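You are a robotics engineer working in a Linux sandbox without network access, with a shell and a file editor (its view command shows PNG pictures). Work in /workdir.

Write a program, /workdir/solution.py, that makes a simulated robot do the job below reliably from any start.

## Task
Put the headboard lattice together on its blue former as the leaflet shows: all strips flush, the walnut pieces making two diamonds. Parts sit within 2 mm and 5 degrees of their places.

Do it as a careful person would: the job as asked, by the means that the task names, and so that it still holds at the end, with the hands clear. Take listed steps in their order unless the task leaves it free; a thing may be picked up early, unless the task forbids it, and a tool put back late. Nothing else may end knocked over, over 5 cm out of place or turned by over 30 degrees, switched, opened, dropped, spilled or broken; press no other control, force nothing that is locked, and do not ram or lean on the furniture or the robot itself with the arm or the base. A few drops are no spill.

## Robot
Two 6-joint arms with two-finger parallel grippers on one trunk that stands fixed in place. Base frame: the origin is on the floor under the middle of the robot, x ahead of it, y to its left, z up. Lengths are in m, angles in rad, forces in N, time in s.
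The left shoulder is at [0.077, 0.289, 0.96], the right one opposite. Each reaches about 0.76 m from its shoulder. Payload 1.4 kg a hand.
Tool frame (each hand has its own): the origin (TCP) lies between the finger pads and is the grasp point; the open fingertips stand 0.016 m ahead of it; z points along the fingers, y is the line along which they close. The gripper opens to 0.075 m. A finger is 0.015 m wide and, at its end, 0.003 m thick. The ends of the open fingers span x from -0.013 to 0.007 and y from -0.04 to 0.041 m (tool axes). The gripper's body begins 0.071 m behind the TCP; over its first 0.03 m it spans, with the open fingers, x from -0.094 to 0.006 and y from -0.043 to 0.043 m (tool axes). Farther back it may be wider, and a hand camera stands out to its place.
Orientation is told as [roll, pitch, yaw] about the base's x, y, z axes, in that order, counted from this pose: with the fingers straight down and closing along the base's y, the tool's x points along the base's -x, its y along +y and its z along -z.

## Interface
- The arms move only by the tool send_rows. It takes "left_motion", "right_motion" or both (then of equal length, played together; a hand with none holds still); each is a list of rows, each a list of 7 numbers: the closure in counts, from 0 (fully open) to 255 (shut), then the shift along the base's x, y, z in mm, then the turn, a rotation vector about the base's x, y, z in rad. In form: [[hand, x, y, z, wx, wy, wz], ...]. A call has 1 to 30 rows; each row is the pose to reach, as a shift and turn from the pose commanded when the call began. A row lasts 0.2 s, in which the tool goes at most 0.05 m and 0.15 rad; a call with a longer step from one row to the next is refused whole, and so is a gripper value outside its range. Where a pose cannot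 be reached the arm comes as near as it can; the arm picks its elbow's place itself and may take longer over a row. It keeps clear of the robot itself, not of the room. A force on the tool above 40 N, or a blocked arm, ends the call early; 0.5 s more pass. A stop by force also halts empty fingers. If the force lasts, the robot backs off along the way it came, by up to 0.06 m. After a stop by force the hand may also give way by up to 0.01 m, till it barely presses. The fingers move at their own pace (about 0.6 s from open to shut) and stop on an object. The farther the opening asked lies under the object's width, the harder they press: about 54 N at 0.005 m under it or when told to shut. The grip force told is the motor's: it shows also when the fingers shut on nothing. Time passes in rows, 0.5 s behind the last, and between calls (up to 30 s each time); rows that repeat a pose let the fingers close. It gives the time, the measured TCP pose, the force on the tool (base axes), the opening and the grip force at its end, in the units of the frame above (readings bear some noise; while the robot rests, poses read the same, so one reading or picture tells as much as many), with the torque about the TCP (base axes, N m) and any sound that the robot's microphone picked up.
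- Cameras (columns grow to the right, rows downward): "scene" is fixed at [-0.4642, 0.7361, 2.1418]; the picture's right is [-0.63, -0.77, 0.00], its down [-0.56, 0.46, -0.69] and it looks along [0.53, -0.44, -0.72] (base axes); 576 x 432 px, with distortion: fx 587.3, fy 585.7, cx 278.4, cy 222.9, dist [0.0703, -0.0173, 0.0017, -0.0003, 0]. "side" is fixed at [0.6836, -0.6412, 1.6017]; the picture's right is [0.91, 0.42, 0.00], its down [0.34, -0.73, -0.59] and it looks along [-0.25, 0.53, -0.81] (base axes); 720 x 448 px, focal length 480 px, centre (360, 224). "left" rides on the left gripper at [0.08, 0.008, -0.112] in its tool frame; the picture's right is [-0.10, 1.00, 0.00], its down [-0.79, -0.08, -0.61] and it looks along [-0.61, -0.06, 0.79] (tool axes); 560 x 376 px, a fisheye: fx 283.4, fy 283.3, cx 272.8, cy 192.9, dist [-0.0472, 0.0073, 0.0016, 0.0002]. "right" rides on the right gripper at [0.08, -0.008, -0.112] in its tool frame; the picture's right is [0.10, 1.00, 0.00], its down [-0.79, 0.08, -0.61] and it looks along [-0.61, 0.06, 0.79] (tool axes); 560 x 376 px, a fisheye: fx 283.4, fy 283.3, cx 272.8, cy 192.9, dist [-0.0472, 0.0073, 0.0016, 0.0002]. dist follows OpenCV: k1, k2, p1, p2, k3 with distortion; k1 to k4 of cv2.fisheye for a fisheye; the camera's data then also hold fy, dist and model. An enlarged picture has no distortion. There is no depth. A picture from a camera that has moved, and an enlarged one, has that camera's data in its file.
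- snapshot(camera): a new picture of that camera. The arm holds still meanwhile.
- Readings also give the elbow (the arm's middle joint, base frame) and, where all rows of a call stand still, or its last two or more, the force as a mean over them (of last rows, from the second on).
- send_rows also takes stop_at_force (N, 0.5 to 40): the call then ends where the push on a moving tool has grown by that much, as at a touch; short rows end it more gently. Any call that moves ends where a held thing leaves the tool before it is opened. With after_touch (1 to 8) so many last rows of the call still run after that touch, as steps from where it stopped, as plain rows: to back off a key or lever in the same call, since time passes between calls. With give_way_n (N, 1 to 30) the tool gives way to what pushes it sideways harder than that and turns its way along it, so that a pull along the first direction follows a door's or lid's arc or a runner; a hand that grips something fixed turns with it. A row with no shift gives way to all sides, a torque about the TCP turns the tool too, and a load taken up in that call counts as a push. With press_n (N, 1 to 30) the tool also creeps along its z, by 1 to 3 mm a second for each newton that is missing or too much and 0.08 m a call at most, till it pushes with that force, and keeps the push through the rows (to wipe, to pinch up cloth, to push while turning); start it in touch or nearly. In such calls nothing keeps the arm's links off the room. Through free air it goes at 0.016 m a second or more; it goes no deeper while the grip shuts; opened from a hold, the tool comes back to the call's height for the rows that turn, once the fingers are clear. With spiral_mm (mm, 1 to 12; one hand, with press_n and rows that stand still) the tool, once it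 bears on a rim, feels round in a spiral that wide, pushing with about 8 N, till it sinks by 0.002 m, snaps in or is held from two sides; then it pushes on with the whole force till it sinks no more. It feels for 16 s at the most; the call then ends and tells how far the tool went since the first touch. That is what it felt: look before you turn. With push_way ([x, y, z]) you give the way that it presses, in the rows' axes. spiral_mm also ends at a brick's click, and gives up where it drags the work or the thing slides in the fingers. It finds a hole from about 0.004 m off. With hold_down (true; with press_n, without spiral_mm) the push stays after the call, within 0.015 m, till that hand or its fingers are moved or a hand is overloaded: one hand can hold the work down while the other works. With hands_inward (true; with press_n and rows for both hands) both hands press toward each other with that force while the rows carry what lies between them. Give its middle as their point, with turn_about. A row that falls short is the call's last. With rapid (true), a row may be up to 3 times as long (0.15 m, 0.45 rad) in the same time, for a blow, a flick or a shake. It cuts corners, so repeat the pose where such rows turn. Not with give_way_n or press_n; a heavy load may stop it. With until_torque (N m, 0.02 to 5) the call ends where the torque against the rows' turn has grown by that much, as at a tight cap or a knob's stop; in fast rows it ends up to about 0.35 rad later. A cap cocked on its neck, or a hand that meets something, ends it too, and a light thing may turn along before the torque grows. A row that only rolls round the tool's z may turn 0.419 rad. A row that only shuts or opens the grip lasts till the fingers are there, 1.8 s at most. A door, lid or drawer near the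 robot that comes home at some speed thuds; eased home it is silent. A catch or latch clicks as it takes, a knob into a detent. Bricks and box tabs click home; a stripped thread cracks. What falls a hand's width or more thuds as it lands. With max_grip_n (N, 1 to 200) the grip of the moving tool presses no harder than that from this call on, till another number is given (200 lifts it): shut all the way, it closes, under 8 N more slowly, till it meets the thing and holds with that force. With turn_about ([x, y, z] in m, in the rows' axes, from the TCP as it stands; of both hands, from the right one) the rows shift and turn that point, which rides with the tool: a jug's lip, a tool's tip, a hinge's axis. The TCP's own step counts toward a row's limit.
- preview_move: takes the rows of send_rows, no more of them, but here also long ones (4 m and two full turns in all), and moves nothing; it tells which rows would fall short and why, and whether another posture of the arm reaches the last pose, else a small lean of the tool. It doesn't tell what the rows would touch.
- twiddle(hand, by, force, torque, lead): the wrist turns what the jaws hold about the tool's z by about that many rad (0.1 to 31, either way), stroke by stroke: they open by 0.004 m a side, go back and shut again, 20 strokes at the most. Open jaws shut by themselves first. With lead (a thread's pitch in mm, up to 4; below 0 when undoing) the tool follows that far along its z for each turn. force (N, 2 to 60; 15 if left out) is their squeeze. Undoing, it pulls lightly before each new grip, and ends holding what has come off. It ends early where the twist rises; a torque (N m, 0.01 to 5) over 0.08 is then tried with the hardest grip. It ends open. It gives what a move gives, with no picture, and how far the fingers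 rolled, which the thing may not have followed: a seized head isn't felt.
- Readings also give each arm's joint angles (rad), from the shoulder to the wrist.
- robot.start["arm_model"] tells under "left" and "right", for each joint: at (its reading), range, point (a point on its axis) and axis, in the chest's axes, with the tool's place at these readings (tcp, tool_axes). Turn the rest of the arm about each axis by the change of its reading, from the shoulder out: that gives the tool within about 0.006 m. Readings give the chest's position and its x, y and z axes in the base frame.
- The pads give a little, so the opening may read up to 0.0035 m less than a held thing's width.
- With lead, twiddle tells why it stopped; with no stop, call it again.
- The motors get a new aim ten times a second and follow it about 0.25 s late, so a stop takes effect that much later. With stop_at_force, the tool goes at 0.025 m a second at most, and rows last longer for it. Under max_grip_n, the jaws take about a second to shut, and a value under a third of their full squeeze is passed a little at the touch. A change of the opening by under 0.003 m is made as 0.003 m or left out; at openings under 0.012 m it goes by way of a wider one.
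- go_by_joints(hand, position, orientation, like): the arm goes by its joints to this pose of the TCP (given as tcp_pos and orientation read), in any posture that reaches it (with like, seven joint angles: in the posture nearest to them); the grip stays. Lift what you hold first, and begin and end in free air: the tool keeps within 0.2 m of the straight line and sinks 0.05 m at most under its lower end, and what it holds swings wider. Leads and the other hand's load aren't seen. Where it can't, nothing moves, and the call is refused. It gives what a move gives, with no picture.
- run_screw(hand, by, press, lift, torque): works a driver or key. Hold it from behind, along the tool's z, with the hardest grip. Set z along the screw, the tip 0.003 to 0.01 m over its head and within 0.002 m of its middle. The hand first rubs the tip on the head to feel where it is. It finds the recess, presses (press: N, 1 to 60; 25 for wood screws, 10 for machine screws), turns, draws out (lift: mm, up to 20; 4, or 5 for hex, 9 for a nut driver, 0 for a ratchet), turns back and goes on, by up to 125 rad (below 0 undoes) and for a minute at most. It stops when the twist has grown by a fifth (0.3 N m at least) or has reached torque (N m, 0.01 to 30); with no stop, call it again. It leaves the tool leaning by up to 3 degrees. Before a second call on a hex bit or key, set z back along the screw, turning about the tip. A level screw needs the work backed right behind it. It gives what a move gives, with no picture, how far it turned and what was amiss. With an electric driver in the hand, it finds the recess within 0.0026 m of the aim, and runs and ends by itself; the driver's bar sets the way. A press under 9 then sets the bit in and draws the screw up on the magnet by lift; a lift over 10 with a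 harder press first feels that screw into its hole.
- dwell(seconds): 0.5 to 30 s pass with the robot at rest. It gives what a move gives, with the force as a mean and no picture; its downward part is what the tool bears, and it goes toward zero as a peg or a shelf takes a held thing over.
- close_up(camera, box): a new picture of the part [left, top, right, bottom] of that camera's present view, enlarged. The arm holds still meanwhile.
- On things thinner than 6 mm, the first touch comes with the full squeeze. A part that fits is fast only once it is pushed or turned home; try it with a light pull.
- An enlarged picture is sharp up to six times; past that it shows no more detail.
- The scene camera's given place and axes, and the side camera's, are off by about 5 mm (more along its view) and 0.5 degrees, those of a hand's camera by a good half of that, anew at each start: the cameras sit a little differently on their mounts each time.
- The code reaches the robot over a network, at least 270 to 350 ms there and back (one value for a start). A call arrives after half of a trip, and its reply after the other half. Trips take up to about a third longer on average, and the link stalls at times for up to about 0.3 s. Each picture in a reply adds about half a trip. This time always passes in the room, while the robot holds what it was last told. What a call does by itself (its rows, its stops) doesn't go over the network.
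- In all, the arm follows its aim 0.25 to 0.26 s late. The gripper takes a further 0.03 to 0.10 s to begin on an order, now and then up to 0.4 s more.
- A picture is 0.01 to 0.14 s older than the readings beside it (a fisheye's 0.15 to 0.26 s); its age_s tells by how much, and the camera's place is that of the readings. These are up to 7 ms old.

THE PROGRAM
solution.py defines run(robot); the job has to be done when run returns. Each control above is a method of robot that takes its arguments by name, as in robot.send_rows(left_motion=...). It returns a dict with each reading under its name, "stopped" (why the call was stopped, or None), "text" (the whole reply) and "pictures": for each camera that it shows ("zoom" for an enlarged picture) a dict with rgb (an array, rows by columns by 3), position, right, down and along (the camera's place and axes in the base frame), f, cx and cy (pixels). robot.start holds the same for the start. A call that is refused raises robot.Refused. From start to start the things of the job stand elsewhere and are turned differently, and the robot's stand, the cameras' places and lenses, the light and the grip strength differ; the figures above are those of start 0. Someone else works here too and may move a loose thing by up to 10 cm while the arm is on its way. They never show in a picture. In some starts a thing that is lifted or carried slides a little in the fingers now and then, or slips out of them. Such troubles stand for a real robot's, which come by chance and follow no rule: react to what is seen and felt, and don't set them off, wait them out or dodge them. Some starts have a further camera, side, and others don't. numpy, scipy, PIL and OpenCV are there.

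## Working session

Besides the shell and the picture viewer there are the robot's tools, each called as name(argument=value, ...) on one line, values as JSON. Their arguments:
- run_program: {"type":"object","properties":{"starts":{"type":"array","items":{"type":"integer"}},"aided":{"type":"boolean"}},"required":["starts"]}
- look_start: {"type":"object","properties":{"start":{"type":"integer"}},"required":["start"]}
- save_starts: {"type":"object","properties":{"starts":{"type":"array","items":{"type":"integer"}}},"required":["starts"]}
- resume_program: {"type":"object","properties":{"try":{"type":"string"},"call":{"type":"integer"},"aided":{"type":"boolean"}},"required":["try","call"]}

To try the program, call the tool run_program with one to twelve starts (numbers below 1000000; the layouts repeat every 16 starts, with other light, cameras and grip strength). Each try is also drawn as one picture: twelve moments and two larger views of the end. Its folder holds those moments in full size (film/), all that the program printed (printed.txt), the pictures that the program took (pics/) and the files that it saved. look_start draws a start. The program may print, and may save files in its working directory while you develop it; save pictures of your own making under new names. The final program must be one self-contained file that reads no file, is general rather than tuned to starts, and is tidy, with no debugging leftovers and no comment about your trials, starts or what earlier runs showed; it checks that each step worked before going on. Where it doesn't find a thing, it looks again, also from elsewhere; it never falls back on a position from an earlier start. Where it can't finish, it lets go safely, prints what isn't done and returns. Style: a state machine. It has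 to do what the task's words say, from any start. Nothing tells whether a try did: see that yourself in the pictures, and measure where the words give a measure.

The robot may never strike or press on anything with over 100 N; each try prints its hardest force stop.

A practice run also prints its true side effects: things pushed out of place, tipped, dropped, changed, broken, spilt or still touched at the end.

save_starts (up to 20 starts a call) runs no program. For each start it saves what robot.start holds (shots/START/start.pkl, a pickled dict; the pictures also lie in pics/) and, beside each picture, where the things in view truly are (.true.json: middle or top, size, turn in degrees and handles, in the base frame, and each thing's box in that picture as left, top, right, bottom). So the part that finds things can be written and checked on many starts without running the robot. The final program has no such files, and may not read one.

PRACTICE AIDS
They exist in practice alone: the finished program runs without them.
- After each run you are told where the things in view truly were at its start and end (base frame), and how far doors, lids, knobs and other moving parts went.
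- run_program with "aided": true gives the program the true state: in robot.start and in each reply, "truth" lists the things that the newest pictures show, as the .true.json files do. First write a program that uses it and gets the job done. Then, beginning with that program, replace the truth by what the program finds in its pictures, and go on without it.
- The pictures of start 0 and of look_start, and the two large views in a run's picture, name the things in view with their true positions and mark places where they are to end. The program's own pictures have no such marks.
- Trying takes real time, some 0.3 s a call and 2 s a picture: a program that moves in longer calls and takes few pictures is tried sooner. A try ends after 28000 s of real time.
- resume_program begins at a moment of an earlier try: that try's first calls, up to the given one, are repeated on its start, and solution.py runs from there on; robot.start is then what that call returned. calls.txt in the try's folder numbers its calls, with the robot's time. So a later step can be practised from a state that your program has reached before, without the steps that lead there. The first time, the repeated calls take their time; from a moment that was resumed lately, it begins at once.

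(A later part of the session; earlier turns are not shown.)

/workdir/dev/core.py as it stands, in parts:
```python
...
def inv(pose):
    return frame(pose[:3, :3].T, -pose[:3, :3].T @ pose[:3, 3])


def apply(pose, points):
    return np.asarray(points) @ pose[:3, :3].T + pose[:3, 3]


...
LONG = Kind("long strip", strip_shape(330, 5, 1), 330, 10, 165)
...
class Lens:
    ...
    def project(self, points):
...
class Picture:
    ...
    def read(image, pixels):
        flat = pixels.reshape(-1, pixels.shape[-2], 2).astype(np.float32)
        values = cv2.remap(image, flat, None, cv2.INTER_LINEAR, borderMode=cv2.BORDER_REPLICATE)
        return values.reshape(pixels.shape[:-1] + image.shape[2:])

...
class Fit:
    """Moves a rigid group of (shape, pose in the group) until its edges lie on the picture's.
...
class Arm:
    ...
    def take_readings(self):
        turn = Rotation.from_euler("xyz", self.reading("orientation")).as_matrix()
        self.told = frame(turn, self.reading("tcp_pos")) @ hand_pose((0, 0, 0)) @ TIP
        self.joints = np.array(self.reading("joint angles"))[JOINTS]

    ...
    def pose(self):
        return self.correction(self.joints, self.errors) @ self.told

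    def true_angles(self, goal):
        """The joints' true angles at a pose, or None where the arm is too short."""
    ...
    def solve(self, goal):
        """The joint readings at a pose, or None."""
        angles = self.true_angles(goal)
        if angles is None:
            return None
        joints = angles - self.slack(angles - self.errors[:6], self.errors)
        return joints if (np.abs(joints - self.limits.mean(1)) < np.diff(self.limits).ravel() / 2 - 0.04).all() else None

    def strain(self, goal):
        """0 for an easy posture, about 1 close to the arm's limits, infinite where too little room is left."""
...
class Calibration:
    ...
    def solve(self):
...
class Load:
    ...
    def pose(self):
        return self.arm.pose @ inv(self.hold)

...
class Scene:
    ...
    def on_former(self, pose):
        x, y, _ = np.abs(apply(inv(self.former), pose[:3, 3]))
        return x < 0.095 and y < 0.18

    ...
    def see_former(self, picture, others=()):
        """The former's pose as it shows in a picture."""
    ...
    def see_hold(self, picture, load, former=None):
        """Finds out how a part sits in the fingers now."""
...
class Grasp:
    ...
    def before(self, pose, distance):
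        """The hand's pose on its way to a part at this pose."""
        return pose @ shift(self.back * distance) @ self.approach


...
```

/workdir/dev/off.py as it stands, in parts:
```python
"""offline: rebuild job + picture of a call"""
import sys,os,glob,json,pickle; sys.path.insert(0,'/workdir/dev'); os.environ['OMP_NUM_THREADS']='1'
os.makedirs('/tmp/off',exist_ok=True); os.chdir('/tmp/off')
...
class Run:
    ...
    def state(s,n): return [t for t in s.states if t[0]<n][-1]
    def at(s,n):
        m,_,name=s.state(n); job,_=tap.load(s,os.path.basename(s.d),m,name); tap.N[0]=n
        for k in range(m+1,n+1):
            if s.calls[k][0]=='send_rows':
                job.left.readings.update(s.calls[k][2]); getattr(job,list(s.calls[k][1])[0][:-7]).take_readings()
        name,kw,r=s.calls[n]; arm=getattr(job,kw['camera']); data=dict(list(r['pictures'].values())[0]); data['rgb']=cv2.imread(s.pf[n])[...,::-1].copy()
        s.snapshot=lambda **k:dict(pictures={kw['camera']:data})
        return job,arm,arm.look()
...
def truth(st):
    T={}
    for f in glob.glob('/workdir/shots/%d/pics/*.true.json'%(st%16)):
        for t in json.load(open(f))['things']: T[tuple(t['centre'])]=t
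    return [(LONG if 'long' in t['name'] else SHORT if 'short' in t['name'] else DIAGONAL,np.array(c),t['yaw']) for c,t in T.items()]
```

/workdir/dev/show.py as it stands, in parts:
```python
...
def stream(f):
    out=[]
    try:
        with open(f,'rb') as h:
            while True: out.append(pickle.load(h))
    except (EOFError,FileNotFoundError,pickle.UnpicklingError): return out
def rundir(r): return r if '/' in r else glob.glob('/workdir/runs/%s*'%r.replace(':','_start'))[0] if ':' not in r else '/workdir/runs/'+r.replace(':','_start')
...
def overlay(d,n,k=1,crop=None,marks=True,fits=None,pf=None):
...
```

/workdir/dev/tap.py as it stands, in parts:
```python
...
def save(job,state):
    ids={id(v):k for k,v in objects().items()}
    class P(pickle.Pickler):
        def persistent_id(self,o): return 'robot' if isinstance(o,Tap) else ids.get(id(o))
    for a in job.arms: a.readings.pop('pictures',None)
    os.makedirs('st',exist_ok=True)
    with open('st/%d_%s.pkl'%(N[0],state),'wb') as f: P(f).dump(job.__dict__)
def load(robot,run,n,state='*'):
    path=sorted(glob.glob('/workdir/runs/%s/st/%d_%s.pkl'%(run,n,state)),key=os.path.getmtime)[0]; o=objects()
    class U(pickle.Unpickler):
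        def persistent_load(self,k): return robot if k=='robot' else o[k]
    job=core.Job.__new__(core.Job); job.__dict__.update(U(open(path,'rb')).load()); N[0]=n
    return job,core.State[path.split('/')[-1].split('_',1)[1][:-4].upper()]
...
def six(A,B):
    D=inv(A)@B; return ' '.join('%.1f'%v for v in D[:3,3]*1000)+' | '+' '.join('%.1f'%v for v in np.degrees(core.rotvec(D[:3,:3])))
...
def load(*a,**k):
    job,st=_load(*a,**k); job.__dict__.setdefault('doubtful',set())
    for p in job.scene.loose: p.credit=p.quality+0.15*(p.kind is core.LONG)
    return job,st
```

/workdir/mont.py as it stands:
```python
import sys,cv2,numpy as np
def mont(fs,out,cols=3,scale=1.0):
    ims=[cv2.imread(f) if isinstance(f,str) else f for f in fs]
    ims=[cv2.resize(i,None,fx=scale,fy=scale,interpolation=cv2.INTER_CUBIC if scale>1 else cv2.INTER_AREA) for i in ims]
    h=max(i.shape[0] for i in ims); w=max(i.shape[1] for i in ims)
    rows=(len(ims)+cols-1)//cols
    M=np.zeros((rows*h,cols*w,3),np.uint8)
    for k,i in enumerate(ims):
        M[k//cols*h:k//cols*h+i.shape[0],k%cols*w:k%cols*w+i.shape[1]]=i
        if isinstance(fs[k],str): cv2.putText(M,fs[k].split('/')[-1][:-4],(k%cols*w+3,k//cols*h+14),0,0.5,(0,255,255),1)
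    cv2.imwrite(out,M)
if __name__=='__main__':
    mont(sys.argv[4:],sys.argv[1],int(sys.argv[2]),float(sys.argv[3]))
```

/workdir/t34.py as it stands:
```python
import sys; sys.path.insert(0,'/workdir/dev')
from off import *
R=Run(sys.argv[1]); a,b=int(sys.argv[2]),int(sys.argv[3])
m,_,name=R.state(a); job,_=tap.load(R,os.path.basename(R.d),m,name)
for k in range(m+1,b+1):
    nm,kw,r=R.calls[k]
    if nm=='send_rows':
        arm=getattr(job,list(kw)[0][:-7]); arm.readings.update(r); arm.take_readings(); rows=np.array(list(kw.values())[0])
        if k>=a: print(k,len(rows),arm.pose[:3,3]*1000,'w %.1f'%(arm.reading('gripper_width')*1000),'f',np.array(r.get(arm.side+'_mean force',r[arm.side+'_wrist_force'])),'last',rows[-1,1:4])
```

View /workdir/v/a.png

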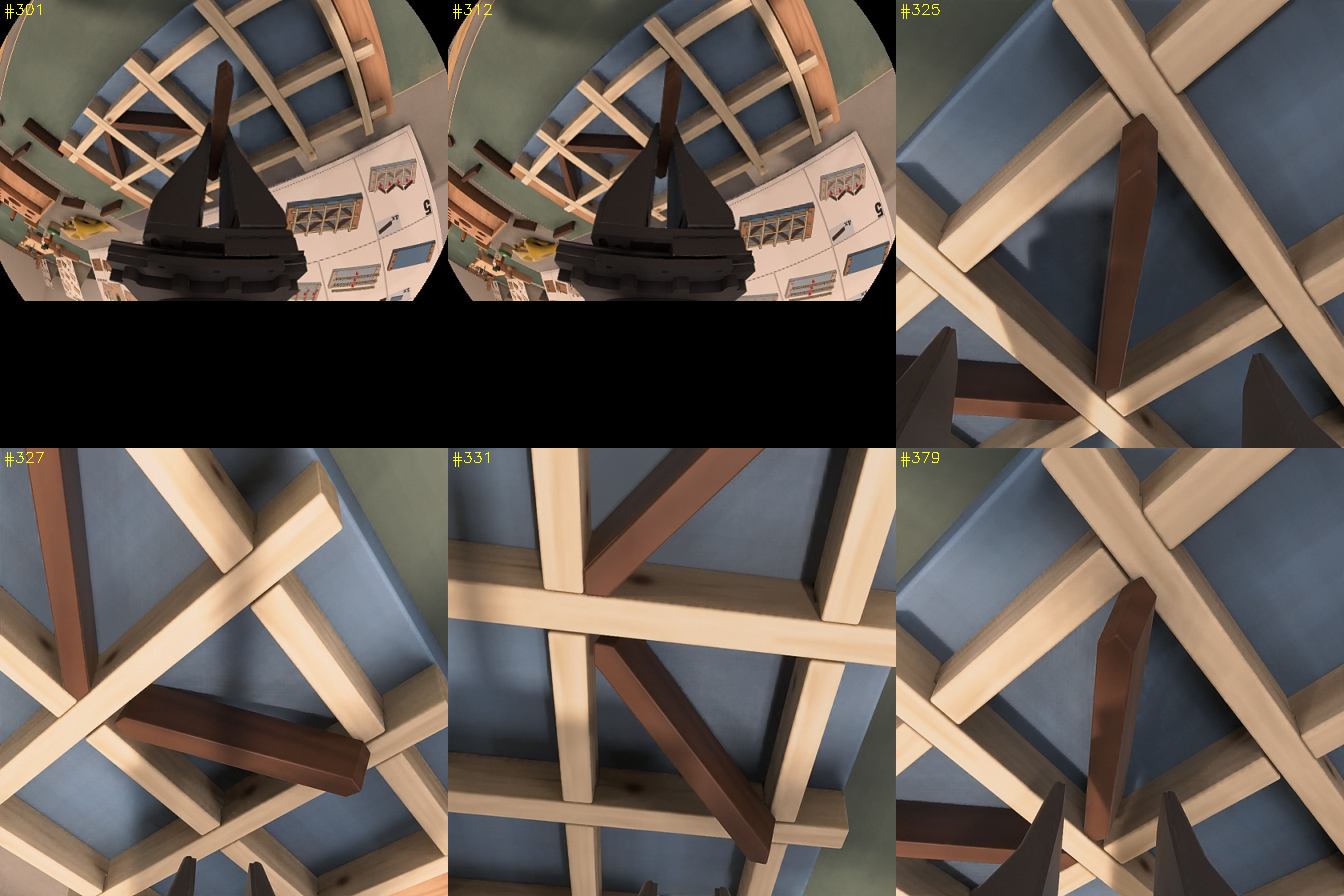

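```bash
cd /workdir && cat > t35.py <<'E'
import sys; sys.path.insert(0,'/workdir/dev')
from off import *
from mont import mont
from show import overlay
ims=[]; runs={}
for a in sys.argv[1:]:
    r,s,n=a.split(':'); R=runs.setdefault(r+s,None) or Run(r+':'+s); runs[r+s]=R; n=int(n)
    job,arm,pic=R.at(n); load=job.load; h0=load.hold.copy(); V=tap.LAST; del V[:]
    F=None
    if R.state(n)[2]=='seat': F=job.scene.see_former(pic,[load.body])
    fits=[]; old=core.Fit.__init__
    def init(self,*a,**k): old(self,*a,**k); fits.append(self)
    core.Fit.__init__=init; job.scene.see_hold(pic,load,F); core.Fit.__init__=old
    print(a,'hold along %.1f'%(h0[0,3]*1000),'dir',h0[:3,2].round(1),'q0 %.2f n %d best %.2f'%(fits[0].quality,fits[0].count,max(f.quality for f in fits)),'dH',six(h0,load.hold))
    k=4; x0,y0,x1,y1=225,60,335,240; im=cv2.resize(pic.rgb[y0:y1,x0:x1,::-1],None,fx=k,fy=k,interpolation=cv2.INTER_CUBIC)
    im=(255*(im/255.)**0.7).astype(np.uint8)
    for h,c in ((h0,(0,255,255)),(load.hold,(0,255,0))):
        P=pic.lens.project(apply(inv(pic.pose)@arm.pose@inv(h),load.kind.shape.points))
        for p in (P-(x0,y0)+.5)*k-.5: cv2.circle(im,(int(p[0]),int(p[1])),1,c,-1)
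    cv2.putText(im,a,(3,14),0,0.5,(0,255,255),1); ims.append(im[::1,::1])
mont(ims,'/workdir/v/a.png',4,0.8)
E
python t35.py 039:37:299 039:37:301 039:39:280 039:39:282 039:39:341 039:39:343 039:44:347 039:44:349
```

```text
039:37:299 hold along 1.1 dir [ 0.1  0.  -1. ] q0 0.53 n 20 best 0.67 dH -0.3 -0.8 0.4 | 0.1 -0.1 -0.3
039:37:301 hold along 1.4 dir [ 0.1 -0.  -1. ] q0 0.50 n 19 best 0.63 dH -0.5 -0.2 0.1 | 0.1 0.0 -0.1
039:39:280 hold along -1.6 dir [ 0.2  0.  -1. ] q0 0.67 n 27 best 0.81 dH -1.1 0.2 -0.5 | 0.4 0.1 -0.0
039:39:282 hold along -0.6 dir [ 0.2 -0.  -1. ] q0 0.83 n 34 best 0.83 dH 0.8 -0.2 -0.6 | 0.1 0.2 -0.1
039:39:341 hold along 0.3 dir [ 0.5  0.  -0.9] q0 0.66 n 20 best 0.83 dH 1.1 0.3 -0.2 | 0.2 -0.2 0.1
039:39:343 hold along -0.7 dir [ 0.5 -0.  -0.9] q0 0.58 n 17 best 0.72 dH 0.1 0.0 -0.2 | 0.0 0.0 -0.1
039:44:347 hold along 0.3 dir [ 0.5  0.  -0.9] q0 0.73 n 24 best 0.73 dH 1.5 0.5 0.9 | 0.2 0.1 0.2
039:44:349 hold along -0.6 dir [ 0.5 -0.  -0.9] q0 0.62 n 20 best 0.72 dH -0.7 -0.2 3.7 | -0.3 0.9 -0.1
```

View /workdir/v/a.png

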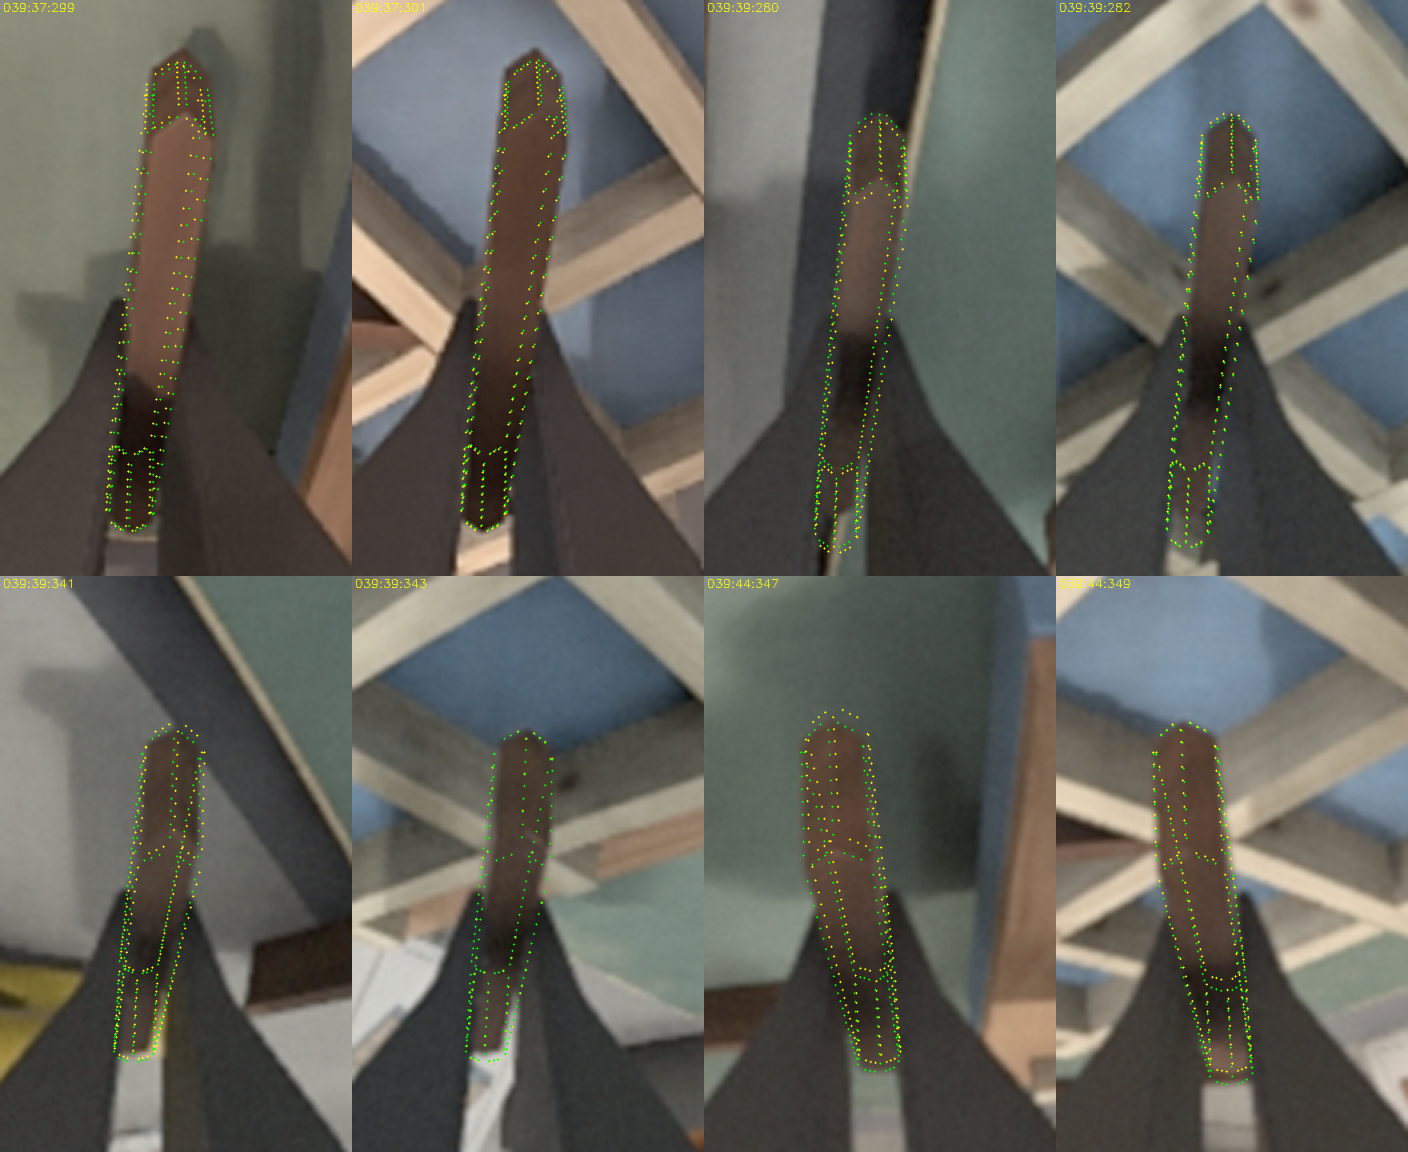

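```bash
cd /workdir && f(){ grep -v found runs/039_start$1/out.txt | awk -F'[# ]' -v a=$2 -v b=$3 '($2>=a && $2<=b)' | cut -c1-118 | sed 's/  */ /g'; }; echo 39; f 39 452 464; python t34.py 039:39 456 464; echo 40; f 40 122 150; f 40 575 600;  echo 41; f 41 420 438
```

```text
39
#453 place walnut piece at x 35, y -105 [-0.2 -0.3] q 0.65 0.66
#453 CHOOSE 4.8s walnut piece [574 -253 745 y-83 up1.0] along 0 dir [ 0.5 0. -0.9]
#453 PICK right t1244
#456 part q 0.64 8.4 6.5 1.7 | -1.8 0.4 0.0 
#459 part q 0.75 -13.6 -4.2 -3.4 | -89.7 -0.6 -0.2 
#459 TROUBLE in pick : the walnut piece lies otherwise than it seemed
#459 RECOVER right t1263
#460 STOP stopped in row 7 (right hand): the force on the tool passed its limit at 40 N (the readings are from after t
#460 TROUBLE in recover : the right arm was stopped: stopped in row 7 (right hand): the force on the tool passed its l
#460 RECOVER right t1267
#461 STOP stopped in row 6 (right hand): the force on the tool passed its limit at 40 N (the readings are from after t
#461 TROUBLE in recover : the right arm was stopped: stopped in row 6 (right hand): the force on the tool passed its l
#461 RECOVER right t1269
#462 CHOOSE 5.1s walnut piece [295 -265 749 y8 up1.0] along 0 dir [ 0. 0. -1.]
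#462 PICK right t1271
#463 REACH row 1 (row 1: joint 4 at its end (1 is at the shoulder); short by 0.019 m and 0.0 rad)
#463 TROUBLE in pick : the right arm does not reach that far
#463 RECOVER right t1277
#464 REACH row 3 (row 3: the arm can't take that pose from this posture; short by 0.007 m and 0.0 rad)
#464 TROUBLE in recover : the right arm does not reach that far
457 5 [ 582.2 -259.5  768.2] w 23.7 f [-6.4 -0.8  0. ] last [  6.8  -8.2 -21.3]
458 2 [ 584.  -259.4  771.3] w 23.7 f [-0.7  0.5  0. ] last [-0.6 -0.2  2.4]
460 8 [ 586.3 -248.6  753.5] w 23.7 f [-4.1 -0.8  1.8] last [-4.5 20.7 33.9]
461 8 [ 587.3 -240.8  754.6] w 23.7 f [5.9 1.1 0. ] last [-5.1 20.8 33.8]
462 8 [ 577.5 -223.8  747.3] w 23.7 f [-13.4  -4.9  -2.6] last [-5.6 21.5 33.3]
463 30 [ 586.6 -221.3  757. ] w 23.7 f [-5.5 -1.9 -1.9] last [-284.3  -48.9   33.7]
464 8 [ 600.3 -209.9  800.1] w 23.7 f [-5.2 -2.5  0.3] last [-6.4 21.3 33.2]
40
#122 part q 0.80 1.0 4.4 1.1 | 1.4 0.6 -0.1 
#125 part q 0.96 1.4 -0.9 -0.3 | 0.1 -0.3 -0.0 
#129 took w 9.0 1.4 0.0 1.0 | 0.0 0.2 0.0
#130 STOP stopped in row 6 (left hand): the held thing left the tool; the commanded pose is now the measured one
#130 TROUBLE in pick : the left arm was stopped: stopped in row 6 (left hand): the held thing left the tool; the comma
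#130 RECOVER left t366
#132 SURVEY left t370
#134 CHOOSE 0.4s short strip [524 251 748 y4 up1.0] along -35 dir [ 0.5 0. -0.9]
#134 PICK left t375
#136 part q 0.87 2.1 -0.7 -0.0 | -0.5 -0.2 0.3 
#138 part q 0.86 1.9 -0.3 -0.7 | -0.5 -0.4 0.1 
#140 took w 9.0 0.1 0.0 0.9 | 0.0 0.5 0.0
#142 SEAT left t394 short strip at x 0, y 0
#144 look x-15.1 A -1.5 46.3 B -1.4 47.7 r -4.6 q 0.87 0.76 dF [-1.8 -2.1 0.1] dH -0.0 -0.0 -0.2 | 0.6 -0.0 -0.6
#148 play x-10.0 A -1.1 10.3 B -0.9 8.2 r 0.1 f 0.9 0.9 2.2
#149 play x -1.0 A -0.9 -0.7 B -0.7 -0.7 r 0.2 f 0.2 0.9 0.6
#150 play x -1.1 A -1.1 -0.9 B -0.8 -0.9 r 0.0 f 0.7 1.2 0.9
#576 play x -0.0 A -0.2 3.8 B -0.0 4.3 r -0.4 f 3.1 1.1 0.3
#577 play x -0.9 A 0.3 -0.7 B 0.3 -0.9 r -0.1 f 0.4 0.4 0.3
#580 CHECK left t1532
#582 place walnut piece at x 35, y 105 [-1. 0.3] q 0.85 0.77
#582 SLIDE left t1534
#588 took w 8.7 -1.3 0.0 -0.4 | 0.0 -0.2 0.0
41
#423 took w 18.7 -3.3 0.0 -0.6 | 0.0 -0.5 -0.0
#425 HAND_OVER right t1055
#428 part q 0.95 2.7 -0.1 -4.7 | 0.2 0.9 -1.9 
#431 part q 0.72 2.3 -0.2 -3.0 | -0.3 -5.3 0.7 
#434 took w 7.1 0.2 0.0 0.6 | 0.0 0.1 0.0
#438 LAY_DOWN left t1085 walnut piece at x 35, y 35
#438 TROUBLE in lay_down : a pose is out of the left arm's reach
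#438 RECOVER left t1085
```

```bash
cd /workdir && python - <<'E'
import sys; sys.path.insert(0,'dev')
from show import *
ims=[]
for r,n in (('039:39',457),('039:39',459),('039:39',463),('039:32',181),('039:32',183),('039:40',588)):
    d=rundir(r); ims.append(overlay(d,n,0.8,None,0))
mont(ims,'v/a.png',3,1.0)
E
```

```text
(no output)
```

View /workdir/v/a.png

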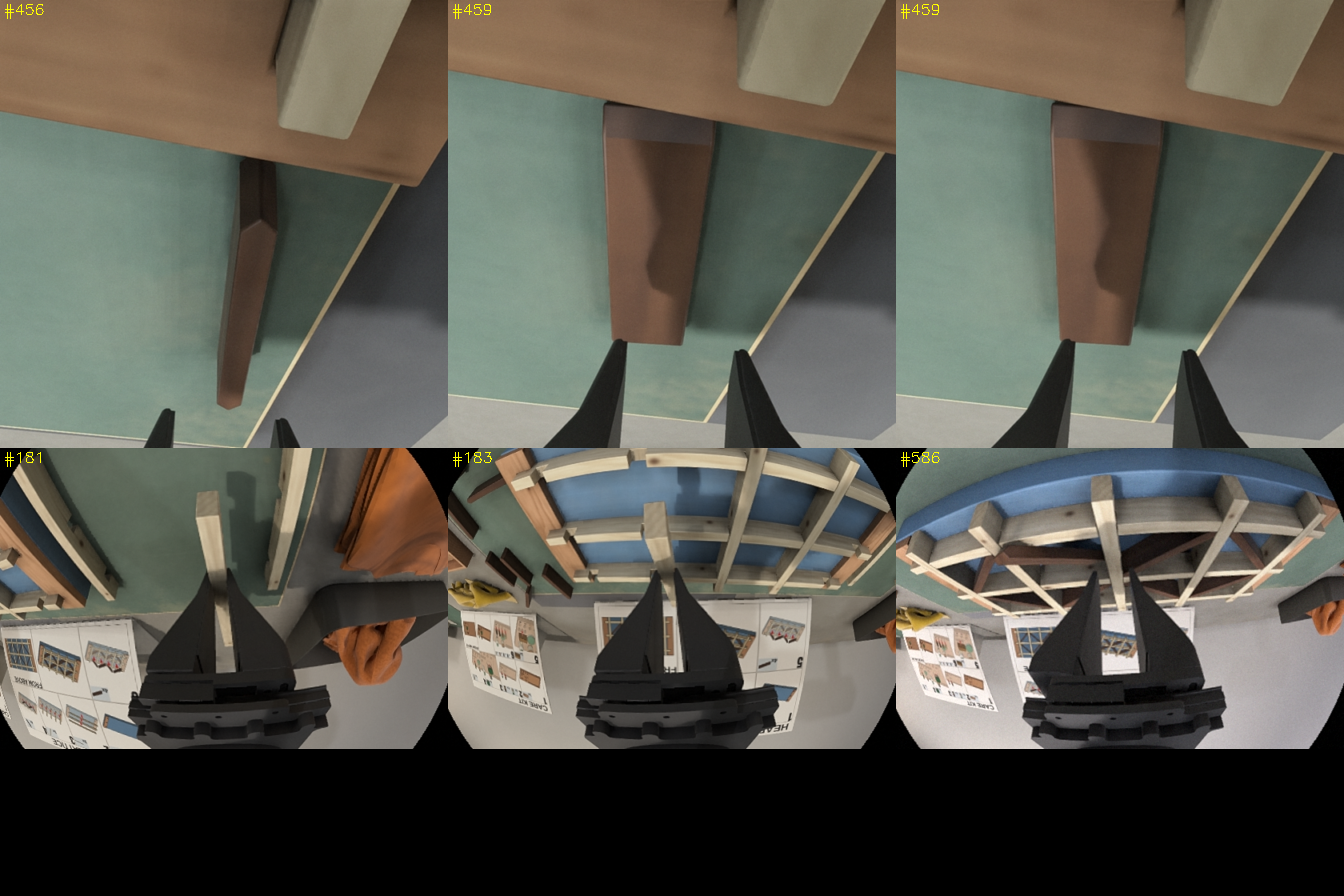

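```bash
cd /workdir && python - <<'E'
import sys; sys.path.insert(0,'/workdir/dev')
from off import *
np.set_printoptions(precision=2)
R=Run('039:39')
job,_=tap.load(R,'039_start39',453,'pick'); arm=job.arm
print('errors',arm.errors[:10]); print(arm.limits.T)
for d in (0.035,0.02,0): 
    g=job.grasp.before(job.part.pose,d); print(d,arm.true_angles(g),arm.solve(g),arm.strain(g))
for k in range(454,465):
    nm,kw,r=R.calls[k]
    if nm=='send_rows':
        arm=getattr(job,list(kw)[0][:-7]); arm.readings.update(r); arm.take_readings(); print(k,arm.side,arm.joints,r[arm.side+'_elbow'],'t',r['clock'], r['text'][:0])
print(R.calls[457][2]['text'][:600])
print(np.array(R.calls[457][1]['right_motion']))
E
grep -v found runs/039_start40/out.txt | awk -F'[# ]' '($2>=588 && $2<=640)' | cut -c1-118 | sed 's/  */ /g' | head -30
```

```text
errors [-0.01 -0.01  0.01  0.05 -0.01 -0.13  0.01  0.01  0.08 -0.  ]
[[-2.58 -1.54  0.03 -1.54  0.03 -2.06]
 [ 3.02  2.06  3.05  1.54  3.11  2.06]]
0.035 [0.2  1.16 0.76 1.24 2.12 1.67] [0.21 1.17 0.75 1.19 2.13 1.79] 0.5346569531248231
0.02 [0.2  1.18 0.79 1.2  2.12 1.66] [0.21 1.18 0.77 1.15 2.13 1.79] 0.47897135331286694
0 [0.2  1.21 0.81 1.14 2.12 1.66] [0.21 1.21 0.8  1.09 2.13 1.79] 0.43093947433056445
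454 right [0.22 1.   0.82 1.24 2.13 1.78] [0.2961, -0.246, 1.1031] t 1256.8 
455 right [0.22 1.17 0.72 1.22 2.14 1.8 ] [0.3169, -0.2429, 1.064] t 1258.7 
457 right [0.2  1.33 0.49 1.31 2.13 1.77] [0.3313, -0.246, 1.0229] t 1261.8 
458 right [0.2  1.33 0.47 1.32 2.13 1.77] [0.3313, -0.246, 1.0229] t 1263.2 
460 right [0.22 1.38 0.45 1.3  2.13 1.79] [0.332, -0.2402, 1.0111] t 1266.6 
461 right [0.24 1.37 0.47 1.28 2.16 1.81] [0.331, -0.2337, 1.0129] t 1268.6 
462 right [0.28 1.43 0.38 1.37 2.16 1.86] [0.331, -0.2231, 0.998] t 1271.1 
463 right [0.28 1.43 0.34 1.36 2.16 1.86] [0.331, -0.2231, 0.998] t 1277.4 
464 right [0.29 1.35 0.32 1.38 2.16 1.87] [0.3261, -0.221, 1.018] t 1278.8 
clock: 1261.8
left_tcp_pos: [0.2717, 0.4828, 0.9687]
left_orientation: [0.038, -0.042, 0.482]
left_wrist_force: [1.4, -0.1, -0.2]
left_wrist_torque: [0.03, -0.02, -0.01]
left_gripper_width: 0.075
left_grasp_force: 0.2
left_joint angles: [-0.665, 0.148, 0.0, 1.703, 1.241, 1.6, -0.183]
left_elbow: [0.1072, 0.336, 1.221]
right_tcp_pos: [0.6, -0.2456, 0.7844]
right_orientation: [0.14, -0.541, -1.622]
right_wrist_force: [-6.4, -0.8, 0.0]
right_wrist_torque: [-0.02, -0.06, -0.01]
right_gripper_width: 0.0237
right_grasp_force: 0.0
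right_joint angles: [0.195, 1.328, 0.0, 0.489, 1.312, 2.128, 1.775]
ri
[[173.4    1.87  -1.99  -5.34   0.     0.01  -0.  ]
 [173.4    3.54  -4.04 -10.65   0.     0.02  -0.  ]
 [173.4    5.19  -6.1  -15.96   0.01   0.03  -0.  ]
 [173.4    6.83  -8.16 -21.28   0.01   0.04  -0.  ]
 [173.4    6.83  -8.16 -21.28   0.01   0.04  -0.  ]]
#588 took w 8.7 -1.3 0.0 -0.4 | 0.0 -0.2 0.0
#605 CHECK left t1581
#607 place short strip at x 0, y 0 [-0. 0.3] q 0.88 0.86
#607 INSPECT left t1583
#609 place long strip at x 0, y 0 [0. 0.2] q 0.90 0.91
#609 INSPECT left t1587
#611 place long strip at x -70, y 0 [0.2 0.4] q 0.91 0.91
#611 INSPECT left t1591
#613 place long strip at x 70, y 0 [-0.1 0.2] q 0.83 0.83
#613 INSPECT left t1596
#615 place short strip at x 0, y 0 [-0. -0.4] q 0.79 0.78
#615 place walnut piece at x -35, y 35 [ 1.7 -0.3] q 0.82 0.85
#615 INSPECT left t1602
#617 place short strip at x 0, y 70 [-0.2 -0.1] q 0.78 0.79
#617 place walnut piece at x 35, y 105 [1.9 0.3] q 0.85 0.84
#617 INSPECT left t1607
#619 place short strip at x 0, y 140 [-0.4 -0.1] q 0.94 0.93
#619 place walnut piece at x 35, y 105 [ 1.4 -0.5] q 0.89 0.89
#619 INSPECT left t1612
#622 place short strip at x 0, y -70 [ 0. -0.1] q 0.91 0.91
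#622 place walnut piece at x 35, y -105 [ 2.4 -0.5] q 0.74 0.74
#622 INSPECT right t1626
#624 place short strip at x 0, y -140 [-0.3 -0.2] q 0.79 0.80
#624 place walnut piece at x 35, y -105 [ 1.4 -0.6] q 0.86 0.87
#624 INSPECT right t1630
#626 place walnut piece at x -35, y -105 [-0.4 1. ] q 0.87 0.87
#626 INSPECT right t1634
#628 place walnut piece at x -35, y -35 None q 0.12 0.28
#630 place walnut piece at x -35, y -35 None q 0.17 0.18
#632 place walnut piece at x -35, y -35 None q 0.27 0.27
```

```bash
cd /workdir && f(){ grep -v found runs/039_start$1/out.txt | awk -F'[# ]' -v a=$2 -v b=$3 '($2>=a && $2<=b)' | cut -c1-118 | sed 's/  */ /g'; }; f 45 400 597 | grep -v -E "play|place|look|RECOVER" | head -48; python - <<'E'
import sys; sys.path.insert(0,'/workdir/dev')
from show import *
for d in sorted(glob.glob('/workdir/runs/039_*')):
    out=[]
    for c in stream(d+'/calls.pkl'):
        if c[0]=='send_rows':
            s=list(c[1])[0][:-7]; e=c[2][s+'_joint angles'][3]-0.24
            if e<0.5 and c[2][s+'_tcp_pos'][2]<0.83: out.append((c[2]['n'],round(e,2)))
    g=[]
    for n,e in out:
        if g and n-g[-1][0]<6: g[-1]=(n,min(e,g[-1][1]))
        else: g.append((n,e))
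    print(d[-2:],g)
E
```

```text
#407 CHECK right t1006
#409 CHOOSE 4.8s walnut piece [511 -467 742 y0 up-0.0] along -26 dir [ 0.3 1. -0. ]
#409 PICK right t1007
#411 part q 0.69 -2.4 -4.2 -3.2 | -1.1 -0.9 3.3 
#413 part q 0.69 6.2 1.4 0.9 | -0.2 -1.0 4.0 
#415 TROUBLE in pick : the walnut piece is not in the fingers
#417 SURVEY right t1030
#425 CHOOSE 0.4s walnut piece [470 -208 773 y-43 up1.0] along 0 dir [ 0.5 -0.3 -0.8]
#425 PICK right t1048
#427 part q 0.88 -0.0 6.2 0.6 | 0.0 -1.3 -1.4 REJECTED
#427 TROUBLE in pick : the walnut piece is not where it was
#428 SURVEY right t1059
#430 MAKE_ROOM right t1065
#432 part q 0.69 1.7 2.7 -2.2 | -0.1 -2.3 -1.1 
#445 SURVEY right t1099
#451 CHOOSE 5.8s walnut piece [546 -469 739 y-0 up0.0] along 26 dir [ 0.4 0.9 -0. ]
#451 PICK right t1113
#453 part q 0.76 -0.6 -2.0 -1.3 | -0.3 -0.5 1.9 
#456 part q 0.76 0.8 0.8 1.1 | -0.4 -0.2 -0.7 
#462 part q 0.77 0.1 0.0 1.0 | 0.0 0.0 -0.2 
#464 TROUBLE in pick : the fingers do not get down beside the walnut piece
#465 SURVEY right t1144
#471 CHOOSE 3.5s walnut piece [543 -468 744 y-0 up-0.0] along -26 dir [ 0.3 0.9 -0. ]
#471 PICK right t1158
#473 part q 0.79 -3.0 0.1 -2.0 | 0.8 -0.8 0.8 
#475 part q 0.73 -6.5 -0.4 0.0 | -0.0 0.0 -4.3 
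#477 TROUBLE in pick : the walnut piece is not in the fingers
#479 SURVEY right t1177
#485 MAKE_ROOM right t1191
#487 part q 0.82 -6.3 1.5 -0.9 | 0.6 -1.0 -0.3 
#500 SURVEY right t1223
#504 CHOOSE 3.7s walnut piece [551 -469 743 y0 up-0.0] along 26 dir [ 0.6 0.8 -0. ]
#504 PICK right t1234
#506 part q 0.57 0.9 2.6 -0.6 | -0.4 1.7 0.3 
#508 part q 0.72 -0.4 0.4 1.3 | -0.1 -0.3 -0.4 
#514 part q 0.77 7.3 5.3 0.1 | -0.0 -0.0 -3.1 
#516 TROUBLE in pick : the fingers do not get down beside the walnut piece
#517 SURVEY right t1263
#523 MAKE_ROOM right t1277
#525 part q 0.66 -3.6 2.6 -1.0 | -0.1 1.5 -0.2 
#538 SURVEY right t1308
#540 CHOOSE 1.9s walnut piece [580 -471 737 y-6 up0.0] along 26 dir [ 0.6 0.8 -0. ]
#540 PICK right t1313
#542 part q 0.79 -1.2 0.2 -1.0 | -1.7 -0.8 0.7 
#544 part q 0.78 3.6 2.8 1.0 | -0.4 -0.2 -1.6 
#548 took w 18.9 -1.9 0.0 -0.3 | 0.0 -0.2 0.0
#550 HAND_OVER right t1334
#554 part q 1.00 -3.1 -4.1 0.7 | 0.1 -2.8 -0.2 
32 [(198, 0.35)]
36 []
37 []
38 [(411, 0.4)]
39 [(464, 0.08)]
40 [(119, 0.41), (466, 0.33)]
41 []
43 []
44 [(125, 0.37)]
45 [(147, 0.46), (365, 0.48), (375, 0.48), (396, 0.32), (569, 0.36)]
46 []
47 []
```

```bash
cd /workdir && python - <<'E'
from PIL import Image
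im=Image.open('runs/039_start45/film.png'); w,h=im.size; im.crop((0,600,640,h)).save('v/b.png')
E
python dev/show.py 039:45 3 0.7 0 - 408 411 427 
```

```text
(no output)
```

View /workdir/v/b.png

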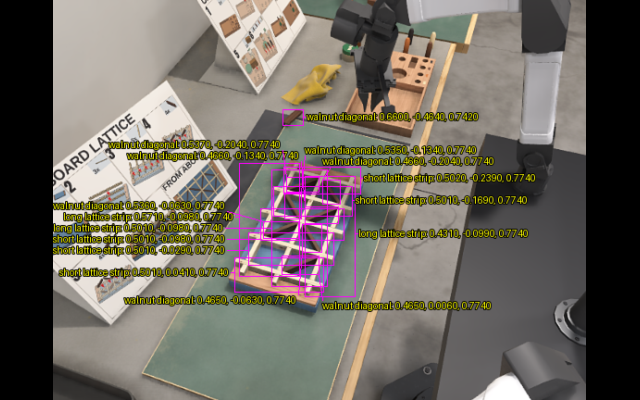

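```bash
cd /workdir && cat > t36.py <<'E'
import sys,re; sys.path.insert(0,'/workdir/dev')
from off import *
rows=[]
for d in sorted(glob.glob('/workdir/runs/%s_*'%sys.argv[1])):
    R=Run(d); T=open(d+'/out.txt').read().split('\n')
    for i,(n,_,name) in enumerate(R.states):
        if name=='route' and R.states[i-1][2]=='pick':
            job,_=tap.load(R,os.path.basename(d),n,'route'); p=job.part.pose; k=job.part.kind; F=job.scene.former
            if abs(p[2,2])<0.7: continue
            z=(p[2,3]-F[2,3])*1000+764
            if job.scene.on_former(p): tz=794 if k is not LONG else 783
            else:
                t=min((t for t in truth(R.start) if t[0] is k),key=lambda t:np.linalg.norm(t[1][:2]-p[:2,3])); tz=t[1][2]*1000
            nxt=[s for s in R.states[i+1:i+3]]; bad=nxt[0][2]=='seat' and len(nxt)>1 and nxt[1][2]=='recover'
            rows.append((k.name[:5],z-tz,np.degrees(np.arcsin(p[2,0])),np.degrees(np.arcsin(p[2,1])),tz,bad,R.start,n))
for k in ('long ','short','walnu'):
    for tz in sorted({round(r[4]) for r in rows if r[0]==k}):
        A=np.array([r[1:4] for r in rows if r[0]==k and round(r[4])==tz]); print(k,tz,len(A),'mean',A.mean(0),'sd',A.std(0),'min',A.min(0),'max',A.max(0))
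for r in rows:
    if r[5] or abs(r[1])>5: print(r[0],'dz %.1f pitch %.1f roll %.1f'%r[1:4],*r[4:])
E
python t36.py 039
```

```text
long  749 36 mean [ 1.  -0.1  1.6] sd [0.7 0.2 2.2] min [-1.2 -0.5 -4.8] max [2.8 0.4 4.6]
long  783 2 mean [ 0.3 -0.1 -0.4] sd [0.4 0.1 3.7] min [-0.1 -0.2 -4. ] max [0.8 0.  3.3]
short 749 60 mean [ 0.5 -0.   0.3] sd [2.7 0.7 1.2] min [-2.6 -2.7 -2.6] max [9.1 0.8 3.1]
short 794 12 mean [2.  0.4 0.2] sd [1.8 0.3 0.2] min [-0.3 -0.  -0.2] max [6.2 0.9 0.5]
walnu 740 9 mean [ 2.3 -0.1 -0.9] sd [2.6 1.2 1. ] min [-1.  -2.9 -2.3] max [7.4 1.2 1.7]
walnu 745 1 mean [ 2.2 -8.   5.1] sd [0. 0. 0.] min [ 2.2 -8.   5.1] max [ 2.2 -8.   5.1]
walnu 748 1 mean [-4.3 -9.7  3. ] sd [0. 0. 0.] min [-4.3 -9.7  3. ] max [-4.3 -9.7  3. ]
walnu 749 71 mean [-1.9  0.7 -0.3] sd [2.6 1.3 0.7] min [-9.3 -3.2 -2.2] max [6.3 4.6 2.5]
walnu 794 12 mean [-0.1  0.1 -0.1] sd [0.9 0.4 0.2] min [-1.5 -0.9 -0.5] max [2.  0.5 0.4]
short dz -1.2 pitch 0.2 roll 0.8 749.0 True 32 180
walnu dz -6.6 pitch -3.2 roll 1.0 749.0 False 36 366
short dz 5.7 pitch 0.2 roll 0.4 749.0 False 37 187
short dz 6.1 pitch -1.9 roll -2.4 749.0 False 37 211
walnu dz -6.1 pitch 4.6 roll -1.6 749.0 True 37 298
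walnu dz 6.3 pitch 0.2 roll -0.3 749.0 False 38 340
walnu dz -9.3 pitch 3.9 roll 1.1 749.0 False 39 253
walnu dz 7.4 pitch 1.1 roll -1.2 740.0 True 39 279
walnu dz 3.2 pitch -2.9 roll 1.7 740.0 True 39 340
walnu dz -5.0 pitch 0.6 roll -0.2 749.0 False 39 398
walnu dz -6.2 pitch 4.2 roll 0.5 749.0 False 40 326
short dz 5.6 pitch -2.7 roll -2.1 749.0 False 41 240
short dz 5.8 pitch -1.0 roll -2.6 749.0 False 43 253
short dz 6.8 pitch -0.8 roll -1.4 749.0 False 43 275
walnu dz 2.6 pitch 0.2 roll 0.2 749.0 True 44 346
walnu dz -6.0 pitch -2.6 roll -0.3 749.0 False 44 459
walnu dz 0.7 pitch 0.1 roll -0.2 794 True 44 477
walnu dz -7.5 pitch 4.2 roll 0.0 749.0 False 45 287
walnu dz -5.0 pitch 2.7 roll -1.1 749.0 False 45 331
short dz 9.1 pitch 0.1 roll 1.0 749.0 False 47 115
short dz 6.2 pitch 0.9 roll 0.5 794 False 47 245
walnu dz -5.6 pitch 2.5 roll -2.0 749.0 False 47 289
```

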